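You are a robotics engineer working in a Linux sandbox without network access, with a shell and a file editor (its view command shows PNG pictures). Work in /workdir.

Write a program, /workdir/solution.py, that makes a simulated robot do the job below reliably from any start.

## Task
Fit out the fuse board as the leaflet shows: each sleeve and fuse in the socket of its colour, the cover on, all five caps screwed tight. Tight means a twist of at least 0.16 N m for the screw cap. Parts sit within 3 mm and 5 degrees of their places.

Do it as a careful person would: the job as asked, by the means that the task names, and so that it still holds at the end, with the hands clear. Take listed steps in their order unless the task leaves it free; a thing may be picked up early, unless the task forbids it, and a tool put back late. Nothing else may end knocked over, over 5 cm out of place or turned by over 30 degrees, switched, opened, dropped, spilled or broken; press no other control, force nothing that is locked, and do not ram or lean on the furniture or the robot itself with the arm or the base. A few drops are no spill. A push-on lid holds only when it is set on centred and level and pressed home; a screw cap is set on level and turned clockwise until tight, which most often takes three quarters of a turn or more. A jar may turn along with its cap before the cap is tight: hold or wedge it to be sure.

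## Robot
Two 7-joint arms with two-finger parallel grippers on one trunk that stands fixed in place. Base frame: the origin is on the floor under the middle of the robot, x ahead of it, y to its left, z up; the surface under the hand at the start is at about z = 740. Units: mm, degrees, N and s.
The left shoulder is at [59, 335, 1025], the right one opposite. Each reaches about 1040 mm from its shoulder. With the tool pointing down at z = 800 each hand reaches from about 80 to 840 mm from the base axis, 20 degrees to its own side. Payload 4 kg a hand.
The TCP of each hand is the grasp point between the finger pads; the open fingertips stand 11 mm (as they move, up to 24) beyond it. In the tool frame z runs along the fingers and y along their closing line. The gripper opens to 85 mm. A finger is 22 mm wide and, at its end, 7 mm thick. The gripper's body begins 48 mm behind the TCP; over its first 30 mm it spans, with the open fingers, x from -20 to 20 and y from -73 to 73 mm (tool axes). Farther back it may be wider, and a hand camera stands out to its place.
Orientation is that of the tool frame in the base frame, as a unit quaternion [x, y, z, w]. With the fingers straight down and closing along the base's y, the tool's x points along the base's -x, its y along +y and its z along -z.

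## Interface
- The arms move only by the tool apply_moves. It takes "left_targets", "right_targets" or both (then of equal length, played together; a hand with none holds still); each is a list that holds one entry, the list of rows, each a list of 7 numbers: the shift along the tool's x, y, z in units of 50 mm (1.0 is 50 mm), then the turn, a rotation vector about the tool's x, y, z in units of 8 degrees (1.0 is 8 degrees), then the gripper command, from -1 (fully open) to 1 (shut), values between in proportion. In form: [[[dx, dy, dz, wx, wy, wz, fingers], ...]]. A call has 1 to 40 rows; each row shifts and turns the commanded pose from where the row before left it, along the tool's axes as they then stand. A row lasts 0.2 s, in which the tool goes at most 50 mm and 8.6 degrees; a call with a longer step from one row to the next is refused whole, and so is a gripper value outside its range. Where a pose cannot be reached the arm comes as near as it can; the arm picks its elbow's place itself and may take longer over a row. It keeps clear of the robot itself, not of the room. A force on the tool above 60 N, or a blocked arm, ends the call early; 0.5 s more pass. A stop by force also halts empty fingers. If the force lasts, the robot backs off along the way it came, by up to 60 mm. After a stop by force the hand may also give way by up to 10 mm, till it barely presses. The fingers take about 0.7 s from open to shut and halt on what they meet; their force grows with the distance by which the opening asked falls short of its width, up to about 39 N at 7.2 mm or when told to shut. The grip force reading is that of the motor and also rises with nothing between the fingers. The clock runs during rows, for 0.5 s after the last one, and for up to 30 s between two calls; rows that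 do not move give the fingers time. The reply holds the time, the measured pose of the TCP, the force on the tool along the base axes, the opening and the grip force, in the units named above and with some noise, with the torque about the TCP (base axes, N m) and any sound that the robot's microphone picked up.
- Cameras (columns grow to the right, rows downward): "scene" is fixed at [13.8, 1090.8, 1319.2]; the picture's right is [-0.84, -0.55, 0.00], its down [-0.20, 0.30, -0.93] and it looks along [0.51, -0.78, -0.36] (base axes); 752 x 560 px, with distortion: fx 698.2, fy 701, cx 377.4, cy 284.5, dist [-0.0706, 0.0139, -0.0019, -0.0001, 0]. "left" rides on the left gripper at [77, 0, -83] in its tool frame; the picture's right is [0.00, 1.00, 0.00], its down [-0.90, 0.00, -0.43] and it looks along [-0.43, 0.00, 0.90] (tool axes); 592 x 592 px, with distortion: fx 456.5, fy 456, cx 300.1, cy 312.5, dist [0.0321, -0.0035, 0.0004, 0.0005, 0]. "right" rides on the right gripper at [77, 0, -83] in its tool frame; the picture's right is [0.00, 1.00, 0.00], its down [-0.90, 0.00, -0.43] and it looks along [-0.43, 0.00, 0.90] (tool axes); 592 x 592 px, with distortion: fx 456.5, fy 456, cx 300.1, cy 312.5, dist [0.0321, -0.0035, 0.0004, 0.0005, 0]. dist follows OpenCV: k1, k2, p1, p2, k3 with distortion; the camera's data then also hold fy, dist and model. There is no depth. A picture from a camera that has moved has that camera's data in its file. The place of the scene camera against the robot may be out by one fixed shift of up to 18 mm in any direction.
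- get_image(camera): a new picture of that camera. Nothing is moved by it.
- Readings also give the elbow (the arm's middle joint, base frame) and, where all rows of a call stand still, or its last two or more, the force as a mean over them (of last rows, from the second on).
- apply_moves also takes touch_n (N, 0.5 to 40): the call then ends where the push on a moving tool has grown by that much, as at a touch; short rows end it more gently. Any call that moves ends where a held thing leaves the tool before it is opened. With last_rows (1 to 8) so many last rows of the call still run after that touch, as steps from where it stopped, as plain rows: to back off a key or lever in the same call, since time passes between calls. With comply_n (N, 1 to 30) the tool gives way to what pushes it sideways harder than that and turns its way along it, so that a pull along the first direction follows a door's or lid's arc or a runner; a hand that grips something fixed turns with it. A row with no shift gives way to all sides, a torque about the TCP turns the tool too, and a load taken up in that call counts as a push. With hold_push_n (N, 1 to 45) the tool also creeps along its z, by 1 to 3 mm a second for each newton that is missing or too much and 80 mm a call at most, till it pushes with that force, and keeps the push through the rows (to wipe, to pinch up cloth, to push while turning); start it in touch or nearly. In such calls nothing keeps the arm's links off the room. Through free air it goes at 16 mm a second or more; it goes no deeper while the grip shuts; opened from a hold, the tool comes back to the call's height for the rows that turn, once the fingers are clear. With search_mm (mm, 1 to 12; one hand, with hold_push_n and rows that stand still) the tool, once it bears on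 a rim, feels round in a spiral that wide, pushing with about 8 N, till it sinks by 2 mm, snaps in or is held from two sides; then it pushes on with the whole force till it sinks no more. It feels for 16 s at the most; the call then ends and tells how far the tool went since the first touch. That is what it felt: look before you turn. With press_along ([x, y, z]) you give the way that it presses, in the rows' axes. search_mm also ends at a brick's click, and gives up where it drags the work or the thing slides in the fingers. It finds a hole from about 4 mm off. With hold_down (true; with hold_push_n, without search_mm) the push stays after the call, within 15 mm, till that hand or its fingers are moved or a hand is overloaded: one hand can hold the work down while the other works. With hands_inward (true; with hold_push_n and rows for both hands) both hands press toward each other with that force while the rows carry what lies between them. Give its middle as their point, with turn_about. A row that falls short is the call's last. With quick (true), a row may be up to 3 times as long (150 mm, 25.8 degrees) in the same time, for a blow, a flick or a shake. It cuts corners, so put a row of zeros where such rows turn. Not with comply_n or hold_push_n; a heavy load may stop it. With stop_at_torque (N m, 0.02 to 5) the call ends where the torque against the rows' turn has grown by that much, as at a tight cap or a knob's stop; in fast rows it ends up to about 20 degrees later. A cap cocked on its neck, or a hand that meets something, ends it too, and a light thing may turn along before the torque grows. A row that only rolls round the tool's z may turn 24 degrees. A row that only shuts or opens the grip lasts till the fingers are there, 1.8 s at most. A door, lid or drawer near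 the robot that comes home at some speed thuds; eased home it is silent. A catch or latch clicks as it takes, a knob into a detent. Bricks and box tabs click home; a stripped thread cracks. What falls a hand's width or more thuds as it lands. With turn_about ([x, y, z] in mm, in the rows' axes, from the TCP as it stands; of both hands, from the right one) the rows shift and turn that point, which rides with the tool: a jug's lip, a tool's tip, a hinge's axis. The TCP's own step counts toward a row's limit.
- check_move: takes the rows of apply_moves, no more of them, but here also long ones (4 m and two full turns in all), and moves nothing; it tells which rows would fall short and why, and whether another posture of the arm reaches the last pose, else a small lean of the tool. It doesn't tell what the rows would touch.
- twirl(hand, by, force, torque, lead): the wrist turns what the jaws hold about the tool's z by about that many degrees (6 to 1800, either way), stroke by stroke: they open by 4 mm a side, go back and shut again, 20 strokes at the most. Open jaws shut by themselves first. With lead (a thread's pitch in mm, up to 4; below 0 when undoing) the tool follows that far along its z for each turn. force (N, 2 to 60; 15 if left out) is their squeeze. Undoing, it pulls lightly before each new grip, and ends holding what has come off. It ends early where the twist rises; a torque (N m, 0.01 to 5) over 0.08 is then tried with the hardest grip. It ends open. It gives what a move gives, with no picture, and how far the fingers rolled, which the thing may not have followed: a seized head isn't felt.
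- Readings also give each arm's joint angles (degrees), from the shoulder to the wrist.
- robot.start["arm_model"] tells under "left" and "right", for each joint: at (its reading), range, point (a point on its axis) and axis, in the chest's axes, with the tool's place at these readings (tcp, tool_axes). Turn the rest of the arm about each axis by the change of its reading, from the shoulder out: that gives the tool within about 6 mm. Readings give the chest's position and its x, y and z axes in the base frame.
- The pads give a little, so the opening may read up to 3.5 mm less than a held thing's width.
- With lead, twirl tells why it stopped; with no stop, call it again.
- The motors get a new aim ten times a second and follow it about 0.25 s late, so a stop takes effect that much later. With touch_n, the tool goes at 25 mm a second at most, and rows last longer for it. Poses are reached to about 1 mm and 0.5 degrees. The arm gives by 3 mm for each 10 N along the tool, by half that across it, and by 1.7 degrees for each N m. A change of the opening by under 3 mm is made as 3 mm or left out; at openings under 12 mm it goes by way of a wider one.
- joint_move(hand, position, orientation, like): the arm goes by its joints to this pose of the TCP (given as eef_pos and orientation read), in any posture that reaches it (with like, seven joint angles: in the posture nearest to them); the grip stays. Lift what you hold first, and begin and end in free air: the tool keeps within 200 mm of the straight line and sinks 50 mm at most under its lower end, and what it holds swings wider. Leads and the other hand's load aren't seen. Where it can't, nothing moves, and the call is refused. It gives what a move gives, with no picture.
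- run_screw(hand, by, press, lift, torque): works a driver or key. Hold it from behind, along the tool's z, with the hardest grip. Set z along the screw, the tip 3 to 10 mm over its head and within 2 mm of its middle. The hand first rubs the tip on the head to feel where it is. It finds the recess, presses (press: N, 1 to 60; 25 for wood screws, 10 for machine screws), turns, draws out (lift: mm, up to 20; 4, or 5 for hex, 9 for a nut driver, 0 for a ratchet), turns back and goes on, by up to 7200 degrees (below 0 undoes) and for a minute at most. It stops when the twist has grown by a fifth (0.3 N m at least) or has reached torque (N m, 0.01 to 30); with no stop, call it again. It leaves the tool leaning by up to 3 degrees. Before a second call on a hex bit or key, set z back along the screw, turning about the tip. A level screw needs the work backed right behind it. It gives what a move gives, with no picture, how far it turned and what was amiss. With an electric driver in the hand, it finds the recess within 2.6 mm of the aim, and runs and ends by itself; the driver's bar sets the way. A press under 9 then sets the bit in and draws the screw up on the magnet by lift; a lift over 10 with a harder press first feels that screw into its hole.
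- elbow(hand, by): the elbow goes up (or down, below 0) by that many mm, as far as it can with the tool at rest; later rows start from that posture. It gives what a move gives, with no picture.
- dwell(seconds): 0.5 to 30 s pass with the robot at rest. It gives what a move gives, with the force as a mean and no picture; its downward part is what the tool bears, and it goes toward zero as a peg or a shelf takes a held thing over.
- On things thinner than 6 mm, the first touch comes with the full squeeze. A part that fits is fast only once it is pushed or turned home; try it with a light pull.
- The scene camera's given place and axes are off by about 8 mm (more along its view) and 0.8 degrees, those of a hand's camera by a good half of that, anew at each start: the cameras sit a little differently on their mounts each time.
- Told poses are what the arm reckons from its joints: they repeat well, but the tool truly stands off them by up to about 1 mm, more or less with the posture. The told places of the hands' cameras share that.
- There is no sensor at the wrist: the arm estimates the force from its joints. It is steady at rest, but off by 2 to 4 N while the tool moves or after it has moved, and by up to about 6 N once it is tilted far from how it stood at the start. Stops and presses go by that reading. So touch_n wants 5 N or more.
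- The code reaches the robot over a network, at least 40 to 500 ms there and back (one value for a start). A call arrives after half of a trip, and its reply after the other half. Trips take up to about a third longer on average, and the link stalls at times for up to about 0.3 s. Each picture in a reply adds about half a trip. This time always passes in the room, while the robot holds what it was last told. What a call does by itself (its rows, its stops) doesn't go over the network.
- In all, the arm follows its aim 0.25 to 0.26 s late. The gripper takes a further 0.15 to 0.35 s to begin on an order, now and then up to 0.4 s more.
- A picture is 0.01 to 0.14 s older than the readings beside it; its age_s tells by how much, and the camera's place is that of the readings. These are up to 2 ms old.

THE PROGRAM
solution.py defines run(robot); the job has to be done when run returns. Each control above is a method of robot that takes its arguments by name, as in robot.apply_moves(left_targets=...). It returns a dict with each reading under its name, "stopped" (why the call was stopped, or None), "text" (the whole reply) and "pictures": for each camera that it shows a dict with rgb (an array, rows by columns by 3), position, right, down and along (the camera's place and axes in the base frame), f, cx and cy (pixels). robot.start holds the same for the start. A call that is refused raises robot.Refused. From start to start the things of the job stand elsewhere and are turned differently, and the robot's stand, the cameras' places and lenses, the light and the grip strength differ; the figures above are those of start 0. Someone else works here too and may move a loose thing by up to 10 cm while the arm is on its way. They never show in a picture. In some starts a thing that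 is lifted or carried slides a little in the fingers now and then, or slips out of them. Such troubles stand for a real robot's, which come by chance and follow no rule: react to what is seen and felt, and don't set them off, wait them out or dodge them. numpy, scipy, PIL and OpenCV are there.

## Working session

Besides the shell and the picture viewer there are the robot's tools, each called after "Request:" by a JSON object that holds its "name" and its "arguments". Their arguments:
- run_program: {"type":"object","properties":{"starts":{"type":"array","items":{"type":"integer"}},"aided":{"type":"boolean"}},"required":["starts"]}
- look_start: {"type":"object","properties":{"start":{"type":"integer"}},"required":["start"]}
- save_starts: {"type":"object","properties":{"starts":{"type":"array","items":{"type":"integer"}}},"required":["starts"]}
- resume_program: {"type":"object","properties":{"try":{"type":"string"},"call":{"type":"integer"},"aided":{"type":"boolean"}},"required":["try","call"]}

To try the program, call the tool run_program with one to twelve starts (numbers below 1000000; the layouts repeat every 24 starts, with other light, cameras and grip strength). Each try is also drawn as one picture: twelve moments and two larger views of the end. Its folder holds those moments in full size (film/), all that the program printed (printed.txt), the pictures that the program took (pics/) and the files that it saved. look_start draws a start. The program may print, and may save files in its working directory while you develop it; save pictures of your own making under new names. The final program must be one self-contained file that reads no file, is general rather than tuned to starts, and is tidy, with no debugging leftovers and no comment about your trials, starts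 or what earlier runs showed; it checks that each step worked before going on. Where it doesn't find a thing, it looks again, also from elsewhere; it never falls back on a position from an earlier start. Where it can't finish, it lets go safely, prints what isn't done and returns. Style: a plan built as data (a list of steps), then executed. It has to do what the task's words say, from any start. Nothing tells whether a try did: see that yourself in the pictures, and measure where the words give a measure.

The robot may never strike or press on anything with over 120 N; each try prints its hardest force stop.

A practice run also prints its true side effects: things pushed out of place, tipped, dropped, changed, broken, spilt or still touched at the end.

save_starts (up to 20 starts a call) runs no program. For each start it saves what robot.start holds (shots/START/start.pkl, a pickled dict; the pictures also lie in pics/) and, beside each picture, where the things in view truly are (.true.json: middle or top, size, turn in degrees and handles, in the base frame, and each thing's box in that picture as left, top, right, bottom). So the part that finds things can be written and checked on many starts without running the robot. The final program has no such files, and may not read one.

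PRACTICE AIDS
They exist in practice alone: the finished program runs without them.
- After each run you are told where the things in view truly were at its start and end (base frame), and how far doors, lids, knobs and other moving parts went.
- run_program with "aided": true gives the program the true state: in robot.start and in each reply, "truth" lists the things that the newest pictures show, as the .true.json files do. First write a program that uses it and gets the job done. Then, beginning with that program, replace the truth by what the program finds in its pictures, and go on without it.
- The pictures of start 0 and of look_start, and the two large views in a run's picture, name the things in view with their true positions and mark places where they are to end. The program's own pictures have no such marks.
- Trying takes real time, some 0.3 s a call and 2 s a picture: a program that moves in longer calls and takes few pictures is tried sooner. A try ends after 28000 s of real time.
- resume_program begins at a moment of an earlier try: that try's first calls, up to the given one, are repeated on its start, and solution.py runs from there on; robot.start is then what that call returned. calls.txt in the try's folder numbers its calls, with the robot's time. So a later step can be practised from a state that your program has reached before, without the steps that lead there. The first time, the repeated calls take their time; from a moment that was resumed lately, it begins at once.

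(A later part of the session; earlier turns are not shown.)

```bash
cd /workdir && cat src/e_shapes.py src/f_world.py
```

```text
# ---------------------------------------------------------------------- how things look

ELEVATIONS = np.arange(-90.0, 91.0, 5.0)
SURE = 0.35         # a match that needs no rival to be tried


def line(start, end, count):
    """Points along a straight edge, each with the stretch of the edge that it stands for."""
    stretch = (np.array(end, float) - start) / count
    return [(start + stretch * (k + 0.5), stretch) for k in range(count)]


def hoop(middle, axis, radius):
    """The same for a circular edge around the x or the z axis."""
    spokes = np.roll(circle(radius, 16), axis[0], 1)
    return [(middle + spoke, np.cross(axis, spoke) * np.pi / 8) for spoke in spokes]


class Shape:
    """A kind of thing: its edges, points of a known tint, and the solids it fills.

    They are given in its own frame, which has z along the thing's axis and x upward. A shape's
    pose is a position and an axis; the poses in which it can rest are (height, axes) pairs.
    """
    likenesses = (0.0,)     # the shifts along its axis that leave most of it looking the same

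    def __init__(self, edges, paints, solids, rests, grain):
        self.points, self.stretches = (np.array(column, float) for column in zip(*sum(edges, [])))
        self.lines = np.repeat(np.eye(len(edges)), [len(edge) for edge in edges], 0)
        self.spots = np.array([spot for spot, _ in paints], float)
        self.tints = np.array([TINTS.index(tint) for _, tint in paints])
        self.groups = self.tints[:, None] == np.unique(self.tints)
        self.solids, self.rests = solids, rests
        self.grain = grain      # the step in which it is sought
        self.reach = norm(self.points).max()

    def frame(self, axis, front=UP):
        front = front + [1e-4, 0.0, 0.0]
        front = unit(front - axis * (front * axis).sum(-1, keepdims=True))
        return np.stack([front, np.cross(axis, front), axis], -2)

    def bodies(self, pos, axis, up=UP):
        return [pos + solid @ self.frame(axis, up) for solid in self.solids]

    def edges(self, pos, axis, eye):
        """Points on the edges, their tangents, and how much of each shows from the eye."""
        frame = self.frame(axis)
        points = pos[..., None, :] + self.points @ frame
        shares = norm(self.stretches) / norm(self.stretches).sum()
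        return points, unit(self.stretches) @ frame, np.broadcast_to(shares, points.shape[:-1])

    def paints(self, pos, axis, eye):
        """The tinted points, and how much of each shows from the eye."""
        spots = pos[..., None, :] + self.spots @ self.frame(axis)
        return spots, np.full(spots.shape[:-1], 1.0 / len(self.spots))


class Round(Shape):
    """A turned part, with its middle as origin; its frame's x turns toward whoever looks at it.

    The profile runs from foot to top and the rings show as edges; both hold (height, radius).
    Bands are (height, radius, tint, upward part of the surface's normal).
    """

    def __init__(self, profile, rings, bands, rests, grain):
        heights, radii = np.array(profile, float).T
        self.length, self.radius = heights[-1], radii.max()
        half = self.length / 2
        self.outline = heights - half, radii
        edges = [hoop(UP * (z - half), (0, 0, 1), r) for z, r in rings]
        edges += [line([0, side * r0, z0 - half], [0, side * r1, z1 - half], int(z1 - z0) // 3)
                  for (z0, r0), (z1, r1) in zip(profile, profile[1:]) for side in (-1, 1) if z1 - z0 > 4]
        paints = [(spot, tint) for z, r, tint, _ in bands for spot in circle(r, 8, z - half)]
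        normals = np.vstack([circle(np.sqrt(1.0 - up ** 2), 8, up) for *_, up in bands])
        solid = np.vstack([circle(r, 16, z - half) for z, r in profile])
        ways = {"upright": (half, UP[None]), "inverted": (half, -UP[None]),
                "lying": (self.radius, heading(np.arange(0.0, 360.0, 20.0)))}
        super().__init__(edges, paints, [solid], [ways[rest] for rest in rests], grain)
        self.flanks = np.abs(self.points[:, 1]) * self.lines[:, len(rings):].any(1)
        self.edge_shares = self.shares(self.points, lambda rays: norm(np.cross(rays, self.stretches)))
        self.paint_shares = self.shares(self.spots, lambda rays: np.maximum((rays * normals).sum(1) - 0.2, 0.0))

    def shares(self, points, weigh):
        """For each of ELEVATIONS, each point's share in what an eye there sees."""
        table = []
        for level, up, _ in heading(ELEVATIONS):
            rays = unit(200.0 * np.array([level, 0.0, up]) - points)
            sight = points[:, None] + np.arange(1.0, 60.0)[:, None] * rays[:, None]
            inside = norm(sight[..., :2]) < np.interp(sight[..., 2], *self.outline, left=0, right=0) - 0.4
            weights = weigh(rays) * ~inside.any(1)
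            table.append(weights / max(weights.sum(), 1e-6))
        return np.array(table)

    def seen_from(self, pos, axis, eye):
        elevation = np.degrees(np.arcsin(np.clip((unit(eye - pos) * axis).sum(-1), -1.0, 1.0)))
        return self.frame(axis, eye - pos), np.rint((elevation + 90.0) / 5.0).astype(int)

    def edges(self, pos, axis, eye):
        frame, level = self.seen_from(pos, axis, eye)
        near = np.minimum(self.flanks / (norm(np.cross(eye - pos, axis))[..., None] + 1.0), 0.5)
        bulge = (1.0 / np.sqrt(1.0 - near ** 2) - 1.0) * self.points[:, 1]
        points = pos[..., None, :] + self.points @ frame + bulge[..., None] * frame[..., None, 1, :]
        return points, unit(self.stretches) @ frame, self.edge_shares[level]

    def paints(self, pos, axis, eye):
        frame, level = self.seen_from(pos, axis, eye)
        return pos[..., None, :] + self.spots @ frame, self.paint_shares[level]


class Bar(Shape):
    """A level bar with its middle as origin, and holes in its top: (place along it, radius)."""

    def __init__(self, length, width, height, tint, holes=()):
        self.length, self.radius, self.top = length, width / 2, height / 2
        if holes:
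            self.likenesses = (0.0, PITCH, -PITCH)
        corners = box([self.top], [-width / 2, width / 2], [-length / 2, length / 2])
        edges = [line(corners[start], corners[end], count)
                 for start, end, count in ((0, 1, 24), (2, 3, 24), (0, 2, 6), (1, 3, 6))]
        edges += [hoop([self.top, 0, place], (1, 0, 0), radius) for place, radius in holes]
        spots = box([self.top], [-0.38 * width, 0.38 * width], np.linspace(-0.47, 0.47, 16) * length)
        paints = [(spot, tint) for spot in spots]
        solid = box([-self.top, self.top], [-width / 2, width / 2], [-length / 2, length / 2])
        super().__init__(edges, paints, [solid], [(self.top, heading(np.arange(0.0, 180.0, 4.0)))], 6.0)


def leaflet():
    """A card that stands like a tent and faces the robot; the origin is the middle of its front foot."""
    half, face, slope = 210.3, np.array([0.866, 0.5, 0.0]), 0.577
    edges = [line(-half * UP, half * UP, 20)] + [line(end * UP, end * UP + 120 * face, 6) for end in (-half, half)]
    paints = [(face * up + UP * along, "white") for up in (12, 40) for along in np.linspace(-200, 200, 9)]
    paints += [([-4, -15, along], "table") for along in np.linspace(-200, 200, 9)]
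    solids = [box([back / slope, min((back + 15) / slope, 270)], [back, 310 - back], [-half, half])
              for back in range(0, 151, 15)]
    return Shape(edges, paints, solids, [(4.0, heading(np.arange(50.0, 131.0, 4.0)))], 10.0)


def tip_radius(colour):
    return 3.0 + COLOURS.index(colour)


class Sleeve(Round):
    """Its two ends look nearly alike: the bore widens to a mouth at the top, and the foot is bevelled."""

    def __init__(self, colour):
        bore, self.mouth = tip_radius(colour) + 0.6, tip_radius(colour) + 1.8
        brim = (self.mouth + 10.75) / 2
        super().__init__([(0, 9.9), (0.9, 10.75), (19, 10.75)],
                         [(0, 9.9), (0, bore), (0.9, 10.75), (19, 10.75), (19, self.mouth), (18.9, bore)],
                         [(19, brim, colour, 1), (0, brim, colour, -1), (6, 10.75, colour, 0), (14, 10.75, colour, 0)],
                         ("upright", "lying"), 3.0)

    def is_upside_down(self, pos, view):
        """Whether a close view shows the bevel rather than the mouth on a sleeve that stands here."""
        def contrast(*radii):
            inner, outer = (view.colours(view.project(middles + circle(radius, 32))) for radius in radii)
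            return (norm(inner - outer) / (norm(inner) + norm(outer) + 20.0)).mean(1).min()

        errors = np.linspace(-0.8, 0.8, 9)
        middles = pos + box(errors, errors, [self.length / 2])[:, None]
        return contrast(self.mouth - 0.6, 9.3) < 0.8 * contrast(min(self.mouth + 0.6, 9.3), 10.2)


def fuse(colour):
    tip = tip_radius(colour)
    return Round([(0, tip), (15, tip), (15.1, 8.5), (16.5, 10.5), (44, 10.5), (47.5, 7.5), (50, 7)],
                 [(0, tip), (16.3, 10.3), (32, 10.5), (43.7, 10.5), (50, 7), (50, 4.5)],
                 [(50, 2.0, colour, 1), (36.5, 10.5, colour, 0), (40.5, 10.5, colour, 0),
                  (45.7, 9.0, "white", 0.65), (19, 10.5, "white", 0), (31, 10.5, "white", 0)],
                 ("upright", "lying", "inverted"), 3.0)


CAP = Round([(0, 13.3), (16, 13.3), (16.1, 15.5), (18, 17), (45, 17), (50, 13.9)],
            [(0, 13.3), (16.3, 16.5), (50, 13.9), (50, 5.7)],
            [(4, 13.3, "brass", 0), (11, 13.3, "brass", 0), (22, 17, "white", 0), (32, 17, "white", 0),
             (42, 17, "white", 0), (50, 10, "white", 1)],
            ("lying", "upright", "inverted"), 5.0)
COVER = Bar(302.0, 54.0, 24.0, "black", [(Board.offset(colour), 17.7) for colour in COLOURS])
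RACK = Bar(249.0, 48.0, 22.0, "wood")


def tint_match(shape, pos, axis, views):
    """How well (0 to 1) the views show the shape's tints at each of these poses."""
    sums, counts, due = np.zeros((3, len(pos), shape.groups.shape[1]))
    for view in views:
        near = np.flatnonzero(view.covers(pos, shape.reach))
        spots, shares = shape.paints(pos[near], axis[near], view.eye)
        rows, columns, seen = view.pixels(spots)
        sums[near] += (shares * seen * view.tints[rows, columns, shape.tints] / 255.0) @ shape.groups
        counts[near] += (shares * seen) @ shape.groups
        due[near] = np.maximum(due[near], shares @ shape.groups)
    return np.prod((sums + 0.005) / (counts + 0.1 * due + 0.01), 1) ** (1.0 / shape.groups.shape[1])


def edge_match(shape, pos, axis, views, blur=0.0):
    """How well (0 to 1) the views show each and all of the shape's edges at each pose, and how much they see."""
    sums, counts = np.zeros((2, len(pos), shape.lines.shape[1]))
    for view in views:
        near = np.flatnonzero(view.covers(pos, shape.reach))
        if len(near):
            points, tangents, shares = shape.edges(pos[near], axis[near], view.eye)
            support, seen = view.edge_support(points, tangents, max(blur, 0.6) * view.scale(pos[near[0]]))
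            sums[near] += (shares * seen * support) @ shape.lines
            counts[near] += (shares * seen) @ shape.lines
    seen = counts.sum(1) + 1e-6
    logs = np.log(0.08 + 0.92 * sums / (counts + 1e-6))
    return np.exp((counts * logs).sum(1) / seen) * seen / (seen + 0.15), seen


def match(shape, pos, axis, views, blur=0.0):
    """The score, by tints and edges together, of each of these poses."""
    return np.sqrt(tint_match(shape, pos, axis, views)) * edge_match(shape, pos, axis, views, blur)[0] ** 2


def spread(pos, axis, shifts, spin, moves):
    """All poses that come of these ones by each move: multiples of two shifts and of one turn."""
    return ((pos[:, None] + moves[:, :2] @ shifts).reshape(-1, 3),
            np.einsum("mij,nj->nmi", turn(moves[:, 2:] * spin), axis).reshape(-1, 3))


def climb(shape, pos, axis, views):
    """The best score and pose near these poses, by ever finer level steps and turns."""
    moves = box((-1, 0, 1), (-1, 0, 1), (-1, 0, 1) if abs(axis[0, 2]) < 0.7 else (0,))
    for step, kept in zip(shape.grain / np.array([2.0, 4.0, 8.0]), (12, 4, 2)):
        best = np.argsort(-match(shape, pos, axis, views, step))[:kept]
        pos, axis = spread(pos[best], axis[best], LEVEL * step, UP * 80.0 * step / shape.reach, moves)
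    scores = match(shape, pos, axis, views)
    return scores.max(), pos[scores.argmax()], axis[scores.argmax()]


def search(shape, cells, views):
    """The best match of a shape that rests on one of these points: score, position and axis."""
    found = [(0.0, None, None)]
    for height, axes in shape.rests:
        places = cells + UP * height
        tints = np.array([tint_match(shape, places, np.broadcast_to(axis, places.shape), views) for axis in axes])
        which, where = np.unravel_index(np.argsort(-tints, None)[:600], tints.shape)
        if tints.max(initial=0.0) > 0.2:
            found.append(climb(shape, places[where], axes[which], views))
        if found[-1][0] > SURE:
            break
    return max(found, key=lambda match: match[0])


def search_askew(shape, cells, views, terrain):
    """The same for a shape that leans on something in the terrain, at any slant and height over these points.

    Since the height is unknown, a match counts only if more than one view shows it.
    """
    def possible(pos, axis):
        belly = pos - UP * 0.7 * min(height for height, _ in shape.rests)
        core = np.vstack([belly, *(pos + share * shape.length * axis for share in (-0.4, -0.2, 0.2, 0.4))])
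        return (core[:, 2] > terrain.heights(core)[0]).reshape(5, -1).all(0)

    random, count = np.random.default_rng(0), 12000
    pos = random.choice(cells, count) + UP * random.uniform(5.0, 45.0, (count, 1))
    axis = unit(random.normal(size=(count, 3)) * [1.0, 1.0, min(20.0 / shape.reach, 1.0)])
    best = np.argsort(-tint_match(shape, pos, axis, views) * possible(pos, axis))[:1000]
    pos, axis = pos[best], axis[best]
    for step in shape.grain * np.geomspace(0.7, 0.06, 14):
        best = np.argsort(-match(shape, pos, axis, views, step) * possible(pos, axis))[:30].repeat(16)
        jitter = step * random.normal(size=(2, len(best), 3)) * (np.arange(len(best)) % 16 > 0)[:, None]
        pos, axis = pos[best] + jitter[0], unit(axis[best] + 1.5 * jitter[1] / shape.reach)
    scores = match(shape, pos, axis, views) * possible(pos, axis)
    scores *= edge_match(shape, pos, axis, views)[1] > 1.3
    pos, axis = pos[scores.argmax()], axis[scores.argmax()]
    leans = terrain.heights(shape.edges(pos, axis, pos + 200.0 * UP)[0])[1].max() > TABLE
    return scores.max() * leans, pos, axis


def fit_pose(shape, pos, axis, views, shifts, turns, reach):
    """Lay a shape on the edges in the views by moving it along shifts and about turns.

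    The length of each shift and turn tells how far off the pose may be that way.
    """
    shifts, turns = np.reshape(shifts, (-1, 3)), np.reshape(turns, (-1, 3))

    def pose(values):
        return pos + values[:len(shifts)] @ shifts, turn(values[len(shifts):] @ turns) @ axis

    def outline(values, view):
        points, tangents, shares = shape.edges(*pose(values), view.eye)
        return points, tangents, shares > 0.12 * shares.max(), None

    views = [view for view in views if view.covers(pos, shape.reach)]
    count = len(shifts) + len(turns)
    return pose(fit_edges(views, outline, np.zeros(count), np.ones(count), (reach, 2.5, 1.5)))


def fit_held(shape, pos, axis, view, tool):
    """The pose of a part that was last known in this one, between fingers that have these axes.

    It can only have slid and turned in the plane of the pads. A shift along the line of sight
    hardly shows, so that is believed only if it makes the outline fit clearly better.
    """
    def score(pos, axis):
        return edge_match(shape, pos, axis, [view])[0]

    def refined(pos, axis, shifts, doubt):
        pos, axis = fit_pose(shape, pos, axis, [view], shifts, [2.0 * closing, 0.5 * UP], 6.0)
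        return score(pos[None], axis[None])[0] - doubt, pos, axis

    view.unmask(fingers=False)
    closing, sight = tool[:, 1], unit(pos - view.eye)
    across = np.cross(sight, closing)
    fits = [(0.3, pos, axis), refined(pos, axis, [across, closing], 0.0), refined(pos, axis, tool.T, 0.1)]
    if isinstance(shape, Sleeve):       # it may show its other end, which is no slide
        place, reverse = fit_pose(shape, pos, -axis, [view], [across, closing], [], 6.0)
        fits.append((score(place[None], reverse[None])[0], place, axis))
    if max(fit[0] for fit in fits) < 0.4:
        slides = box(range(-17, 18), range(-4, 5), range(-5, 6))
        places, axes = spread(pos[None], axis[None], np.array([0.7 * across, 3.0 * sight]), 4.0 * closing, slides)
        lengthwise = pos + np.arange(-30.0, 31.0)[:, None] * axis
        places, axes = np.vstack([places, lengthwise]), np.vstack([axes, np.broadcast_to(axis, lengthwise.shape)])
        best = np.argmax(score(places, axes) - 0.004 * norm(places - pos) - 0.3 * norm(axes - axis))
        fits.append(refined(places[best], axes[best], tool.T, 0.1))
    return max(fits, key=lambda fit: fit[0])[1:]


# ------------------------------------------------------------------ what is on the table

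@dataclass
class Handling:
    """Where a kind of part is taken, measured along its axis from its middle; the first choices are the best."""
    flank: tuple        # the stretch that is as wide as the part
    levels: tuple       # the point that the fingers aim at
    depths: tuple       # how far the fingertips go past that point
    bite: float = 3.9   # how far they have to be past the flank's middle line


HANDLING = {"sleeve": Handling((-9.5, 9.5), (7.5, 2.0, -7.5, -2.0), (4.0, 1.0)),
            "cover": Handling((-75.0, 75.0), (0.0, 30.0, -30.0, 60.0, -60.0), (4.0, 0.0, -4.0), -4.1),
            "fuse": Handling((-8.0, 19.0), (11.0, 5.0), (10.0, 6.0, 2.0)),
            "cap": Handling((-7.0, 20.0), (8.0, 14.0, 0.0), (11.0, 6.0, 4.0))}


@dataclass(eq=False)
class Thing:
    """One thing; its position is None while it is not known where it is."""
    kind: str
    shape: Shape
    colour: str = None
    pos: np.ndarray = None
    axis: np.ndarray = None
    fitted: bool = False
    askew: bool = False     # it leans on something, so its pose is known only roughly

    def suits(self, kind, colour):
        return self.kind == kind and self.colour in (colour, None)

    def bodies(self):
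        return [] if self.pos is None else self.shape.bodies(self.pos, self.axis)

    def top(self):
        return max((body[:, 2].max() for body in self.bodies()), default=Terrain.TALLEST)


class World:
    """The board and the things around it, kept up to date from pictures."""
    # The least scores that count as seeing a thing:
    FOUND, STILL_THERE, PUT_IN_SEAT, FELL_IN_SEAT = 0.27, 0.42, 0.43, 0.55

    def __init__(self, board, views):
        self.board = board
        grid = table_grid(0.0, 6.0)
        bare = np.any([view.plan_view(grid, "table") > 0.5 for view in views], 0)
        self.top = cv2.convexHull(max(blobs(ndimage.binary_opening(bare, iterations=3), grid), key=cv2.contourArea))
        plain_last = sorted(COLOURS, key=lambda colour: colour == "grey")
        self.leaflet, self.rack = Thing("leaflet", leaflet()), Thing("rack", RACK)
        self.cover = Thing("cover", COVER)
        self.caps = [Thing("cap", CAP) for _ in COLOURS]
        self.fuses = {colour: Thing("fuse", fuse(colour), colour) for colour in plain_last}
        self.sleeves = {colour: Thing("sleeve", Sleeve(colour), colour) for colour in plain_last}
        self.things = [self.leaflet, self.rack, self.cover, *self.caps, *self.fuses.values(), *self.sleeves.values()]

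    def solids(self, things):
        return self.board.solids() + [body for thing in things for body in thing.bodies()]

    def terrain(self, *without):
        things = [thing for thing in self.things if thing not in without]
        loose = (thing.top() for thing in things if not thing.fitted and thing is not self.leaflet)
        return Terrain(self.solids(things), min(max(loose), Terrain.TALLEST))

    def lost(self):
        return [thing for thing in self.things if thing.pos is None]

    @staticmethod
    def hide(views, solids, above=3.0):
        """Blank out these solids in the views, for all that is not this much above them."""
        for view, solid in itertools.product(views, solids):
            if view.covers(solid.mean(0), norm(solid - solid.mean(0)).max()):
                view.mask(solid, solid[:, 2].max() + above, grow=2)

    def likely_cells(self, shape, views):
        """Points on the table, or on what is fixed to it, near which the views show a shape's main tint."""
        grid = table_grid(0.0, shape.grain)
        ground = Terrain(self.solids(thing for thing in self.things if thing.fitted or thing is self.rack))
        grid[..., 2] = ground.heights(grid.reshape(-1, 3))[0].reshape(grid.shape[:2])
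        tinted = np.zeros(grid.shape[:2], bool)
        for view in views:
            near = view.covers(grid, 0.0)
            tinted[near] |= view.plan_view(grid[near] + UP * shape.rests[0][0], TINTS[shape.tints[0]]) > 0.4
        cells = grid[ndimage.binary_dilation(tinted, iterations=int(np.ceil(12.0 / shape.grain)))]
        return cells[np.array([cv2.pointPolygonTest(self.top, cell[:2], True) for cell in cells]) > 12.0]

    def check(self, thing, views):
        """Measure a thing again if the views show its place; it is lost if it is not there."""
        def match(pos, axis):
            return edge_match(thing.shape, pos[None], axis[None], views)

        views = [view for view in views if view.scale(thing.pos) > 0.9]
        known = thing.pos, thing.axis
        if match(*known)[1] > 0.4:
            reach = min(3.0 * max(view.scale(thing.pos) for view in views), 9.0)
            measured = fit_pose(thing.shape, *known, views, 3.0 * LEVEL, 3.0 * UP, reach)
            best = measured if match(*measured)[0] > match(*known)[0] - 0.02 else known
            thing.pos, thing.axis = best if match(*best)[0] > self.STILL_THERE else (None, None)

    def find(self, thing, views, fallen):
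        """Look for a lost thing on the table, on what is fixed to it and, if it may have fallen, askew."""
        shape, cells = thing.shape, self.likely_cells(thing.shape, views)
        found = search(shape, cells[cells[:, 2] == TABLE], views)
        if found[0] < SURE:
            found = max(found, search(shape, cells[cells[:, 2] > TABLE], views), key=lambda match: match[0])
        score, pos, axis = found
        thing.askew = False
        if score > self.FOUND:
            thing.pos, thing.axis = fit_pose(shape, pos, axis, views, 3.0 * LEVEL, 3.0 * UP, 3.0)
            cells = cells[norm((cells - pos)[:, :2]) < 20.0]
        if fallen and thing.kind in HANDLING and len(cells):
            better, pos, axis = search_askew(shape, cells, views, self.terrain(thing))
            same = thing.pos is not None and norm(pos - thing.pos) < 2.5 and norm(np.cross(axis, thing.axis)) < 0.1
            if better > max(score, self.FOUND) + 0.06 and not same:
                thing.pos, thing.axis, thing.askew = pos, axis, True

    def observe(self, views, fallen=False):
        """Check the things that the views should show, then look in them for those that are lost."""
        self.hide(views, self.solids(thing for thing in self.things if thing.fitted))
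        for thing in self.things:
            if thing.pos is not None and not thing.fitted:
                if thing is not self.leaflet and not thing.askew:
                    self.check(thing, views)
                self.hide(views, thing.bodies())
        for thing in self.lost():
            self.find(thing, views, fallen)
            self.hide(views, thing.bodies())

    def offset_from(self, place, part, view):
        """How far from a seat the view shows a part that sits in it or on it; None if it is not there."""
        self.hide([view], self.solids(thing for thing in self.things if thing.fitted and thing is not part), -1.0)
        near = box((-0.6, 0.0, 0.6), (-0.6, 0.0, 0.6), np.arange(-4.0, 20.0, 0.5))
        shifts = np.vstack([near + along * place.axis for along in part.shape.likenesses])
        scores = edge_match(part.shape, place.pos + shifts, np.broadcast_to(place.axis, shifts.shape), [view])[0]
        there = scores.max() > (self.FELL_IN_SEAT if part.pos is None else self.PUT_IN_SEAT)
        return shifts[scores.argmax()] if there else None
```

```bash
cd /workdir && cat src/g_plan.py
```

```text
# -------------------------------------------------------------------- choosing the grips

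HOVER = 62.0        # how far above its grip a hand stops to look
YAWS = np.arange(0.0, 360.0, 15.0)
TILTS = (0.0, 12.0, -12.0, 25.0, -25.0, 37.0, -35.0, 50.0, 60.0)


@dataclass
class Place:
    """Where a part is to be put, and how far above that it may be let go."""
    pos: np.ndarray
    axis: np.ndarray
    short: float = 2.0
    fixed: bool = False         # a seat on the board, not a free place on the table
    either_way: bool = False


@dataclass
class Hold:
    """How a part sits in the tool frame, and the openings at which it is held and let go."""
    pos: np.ndarray
    axis: np.ndarray
    width: float
    opening: float

    def in_room(self, hand):
        return hand.pos + hand.rot @ self.pos, hand.rot @ self.axis

    def with_part_at(self, hand, pos, axis):
        """The hold as it is with the part in this pose; the fingers keep it in their middle."""
        return replace(self, pos=(pos - hand.pos) @ hand.rot * [1.0, 0.0, 1.0], axis=axis @ hand.rot)

    def placings(self, place):
        """The tool poses that put the part at a place."""
        lean, upright = bearing([-self.axis[2], self.axis[0]]), place.axis[2] > 0.5
        if abs(self.axis[1]) > 0.7:
            tilts = () if upright else (0.0, 25.0)
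        else:
            tilts = (lean,) if upright else (wrap(lean - 90.0), wrap(lean + 90.0))
        for tilt in (tilt for tilt in tilts if -48.0 < tilt < 82.0):
            yaw = bearing(place.axis) - bearing(Pose(place.pos, 0.0, tilt).rot @ self.axis)
            for yaw in YAWS if upright else (yaw, yaw + 180.0)[:1 + place.either_way]:
                pose = Pose(place.pos + UP * place.short, yaw, tilt)
                yield pose.moved(-pose.rot @ self.pos)


@dataclass
class Move:
    """One hand takes a part at the pick pose and puts it at a place."""
    hand: Hand
    pick: Pose
    hold: Hold
    place: Place


class Planner:
    """Finds the next move that brings one part toward its seat, among the things as they stand now."""

    def __init__(self, world, hands, part, clearance=1.5, ignoring=None):
        self.hands, self.part, self.terrain = hands, part, world.terrain(part, ignoring)
        self.clearance = clearance      # wanted under the fingers; below 0 they may come to rest on something

    def cost(self, hand, pose, hold=None):
        """How unwelcome a pose is for reach and room, with a hold or wide open; infinite if it cannot be taken."""
        strain = max(hand.arm.strain(pose), hand.arm.strain(pose.moved(UP * HOVER)))
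        if strain > 1.0:
            return np.inf
        fingers = finger_points(hold.width, hold.opening) if hold else finger_points(OPEN)
        room = self.terrain.headroom(pose.carries(fingers)) - self.clearance
        if room[0] < 0.0:
            return np.inf
        body = self.terrain.headroom(pose.carries(BODY))[1:] - 6.0
        tight = 0.8 * (room[1] < 0.0) + 0.25 * (room[2] < 0.0) + 0.8 * (body[1] < 8.0)
        return np.inf if body[0] < 0.0 else 2.0 * strain ** 2 + tight + (pose.tilt / 60.0) ** 2

    def grips(self, pos, axis):
        """All ways to take the part in this pose: how much each is disliked, the tool's pose and the hold."""
        shape, handling = self.part.shape, HANDLING[self.part.kind]
        flank = pos + np.linspace(*handling.flank, 31)[:, None] * axis
        for yaw, tilt in itertools.product(bearing(axis) + YAWS, TILTS):
            rot = Pose(pos, yaw, tilt).rot
            by_flanks, by_ends = abs(rot[:, 1] @ axis) < 0.2, abs(rot[:, 1] @ axis) > 0.975
            width = shape.length if by_ends else 2 * shape.radius
            if width > 70.0 or not (by_flanks or by_ends):
                continue
            choices = (0.0,) if by_ends else handling.levels, handling.depths, (6.5, 3.5)
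            for ranks in itertools.product(*(range(len(choice)) for choice in choices)):
                along, depth, gap = (choice[rank] for choice, rank in zip(choices, ranks))
                pose = Pose(pos + along * axis - rot[:, 2] * (fingertip(width) - depth), yaw, tilt)
                x, _, z = ((flank - pose.pos) @ rot).T
                if np.max(fingertip(width) - z, where=np.abs(x) < PAD - 1.0, initial=-np.inf) > handling.bite:
                    hold = Hold((pos - pose.pos) @ rot, axis @ rot, width, width + 2 * gap)
                    yield 0.35 * sum(ranks) + by_ends, pose, hold

    def picks(self, pos, axis):
        rated = [(dislike + self.detour(hand, pose) + self.cost(hand, pose, hold), hand, pose, hold)
                 for dislike, pose, hold in self.grips(pos, axis) for hand in self.hands]
        return sorted((pick for pick in rated if pick[0] < np.inf), key=lambda pick: pick[0])

    @staticmethod
    def detour(hand, pose):
        return 0.0 if hand.is_at(pose.moved(UP * HOVER), 14.0) else 0.5

    def placings(self, hand, hold, place):
        rated = [(self.cost(hand, pose, hold), pose) for pose in hold.placings(place)]
        return sorted((placing for placing in rated if placing[0] < np.inf), key=lambda placing: placing[0])

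    def load(self, hold):
        return self.part.shape.bodies(hold.pos, hold.axis, np.array([0.0, 0.0, -1.0]))

    def carry(self, hand, joints, start, hold, place):
        """The best pose to which the arm can really bring the held part for this place, or None."""
        def with_turn(placing):
            return placing[0] + min(abs(wrap(placing[1].yaw - start.yaw)) / 30.0, 0.3)

        for _, pose in sorted(self.placings(hand, hold, place), key=with_turn)[:5]:
            if hand.arm.route(joints, start, pose, self.terrain, hold.width, self.load(hold)):
                return pose
        return None

    def move(self, picks, place):
        """The best of these picks from which the part can be brought to a place, or None."""
        costs, options = {}, []
        for cost, hand, pose, hold in picks:
            key = hand, hold.opening, *np.round(hold.pos), *np.round(hold.axis, 1)
            if key not in costs:
                costs[key] = min((cost for cost, _ in self.placings(hand, hold, place)), default=np.inf)
            if costs[key] < np.inf:
                options.append((cost + costs[key], hand, pose, hold))
        tried = set()
        for _, hand, pose, hold in sorted(options, key=lambda option: option[0]):
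            if (hand, pose.yaw, pose.tilt) not in tried and len(tried) < 8:
                tried.add((hand, pose.yaw, pose.tilt))
                joints = hand.joints_at(pose, self.terrain, hold.opening)
                if joints is not None and self.carry(hand, joints, pose, hold, place):
                    return Move(hand, pose, hold, place)
        return None

    def stages(self):
        """Free places at which the part can be put down to be taken afresh, the handiest first."""
        shape = self.part.shape
        spots = box(np.arange(330.0, 640.0, 20.0), np.arange(-420.0, 421.0, 20.0), [TABLE])
        free = ndimage.distance_transform_edt(self.terrain.maps[0, ::4, ::4] <= TABLE) * 4.0
        room = free[tuple(((spots[:, :2] - AREA[0]) / 4.0).astype(int).T)] - shape.reach
        spots, room, chosen = spots[room > 15.0], room[room > 15.0], []
        for middle in (0.0, -180.0, 180.0) if len(spots) else ():
            chosen.append(spots[np.argmin(norm(spots - [470.0, middle, TABLE]) - 3.0 * np.minimum(room, 55.0))])
        rests = sorted(shape.rests[:2], key=lambda rest: len(rest[1]))
        return [Place(spot + UP * height, axis) for height, axes in rests for spot in chosen
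                for axis in axes[::max(len(axes) // 6, 1)]]

    def move_aside(self):
        """A move that takes the part to a free place some way off, or None."""
        picks = self.picks(self.part.pos, self.part.axis)
        moves = (self.move(picks, stage) for stage in self.stages() if norm(stage.pos - self.part.pos) > 100.0)
        return next(filter(None, moves), None)

    def next_move(self, seat):
        """The first move of the shortest way to the seat, which has up to two stops on the table; or None."""
        if self.part.askew:
            return self.move_aside()
        picks = self.picks(self.part.pos, self.part.axis)
        move = self.move(picks, seat)
        if move or not picks:
            return move
        reached = []
        for stage in self.stages():
            move = self.move(picks, stage)
            if move:
                reached.append((move, self.picks(stage.pos, stage.axis)))
                if self.move(reached[-1][1], seat):
                    return move
        for stage in self.stages() if reached else ():
            if self.move(self.picks(stage.pos, stage.axis), seat):
                for move, onward in reached:
                    if self.move(onward, stage):
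                        return move
        return None
```

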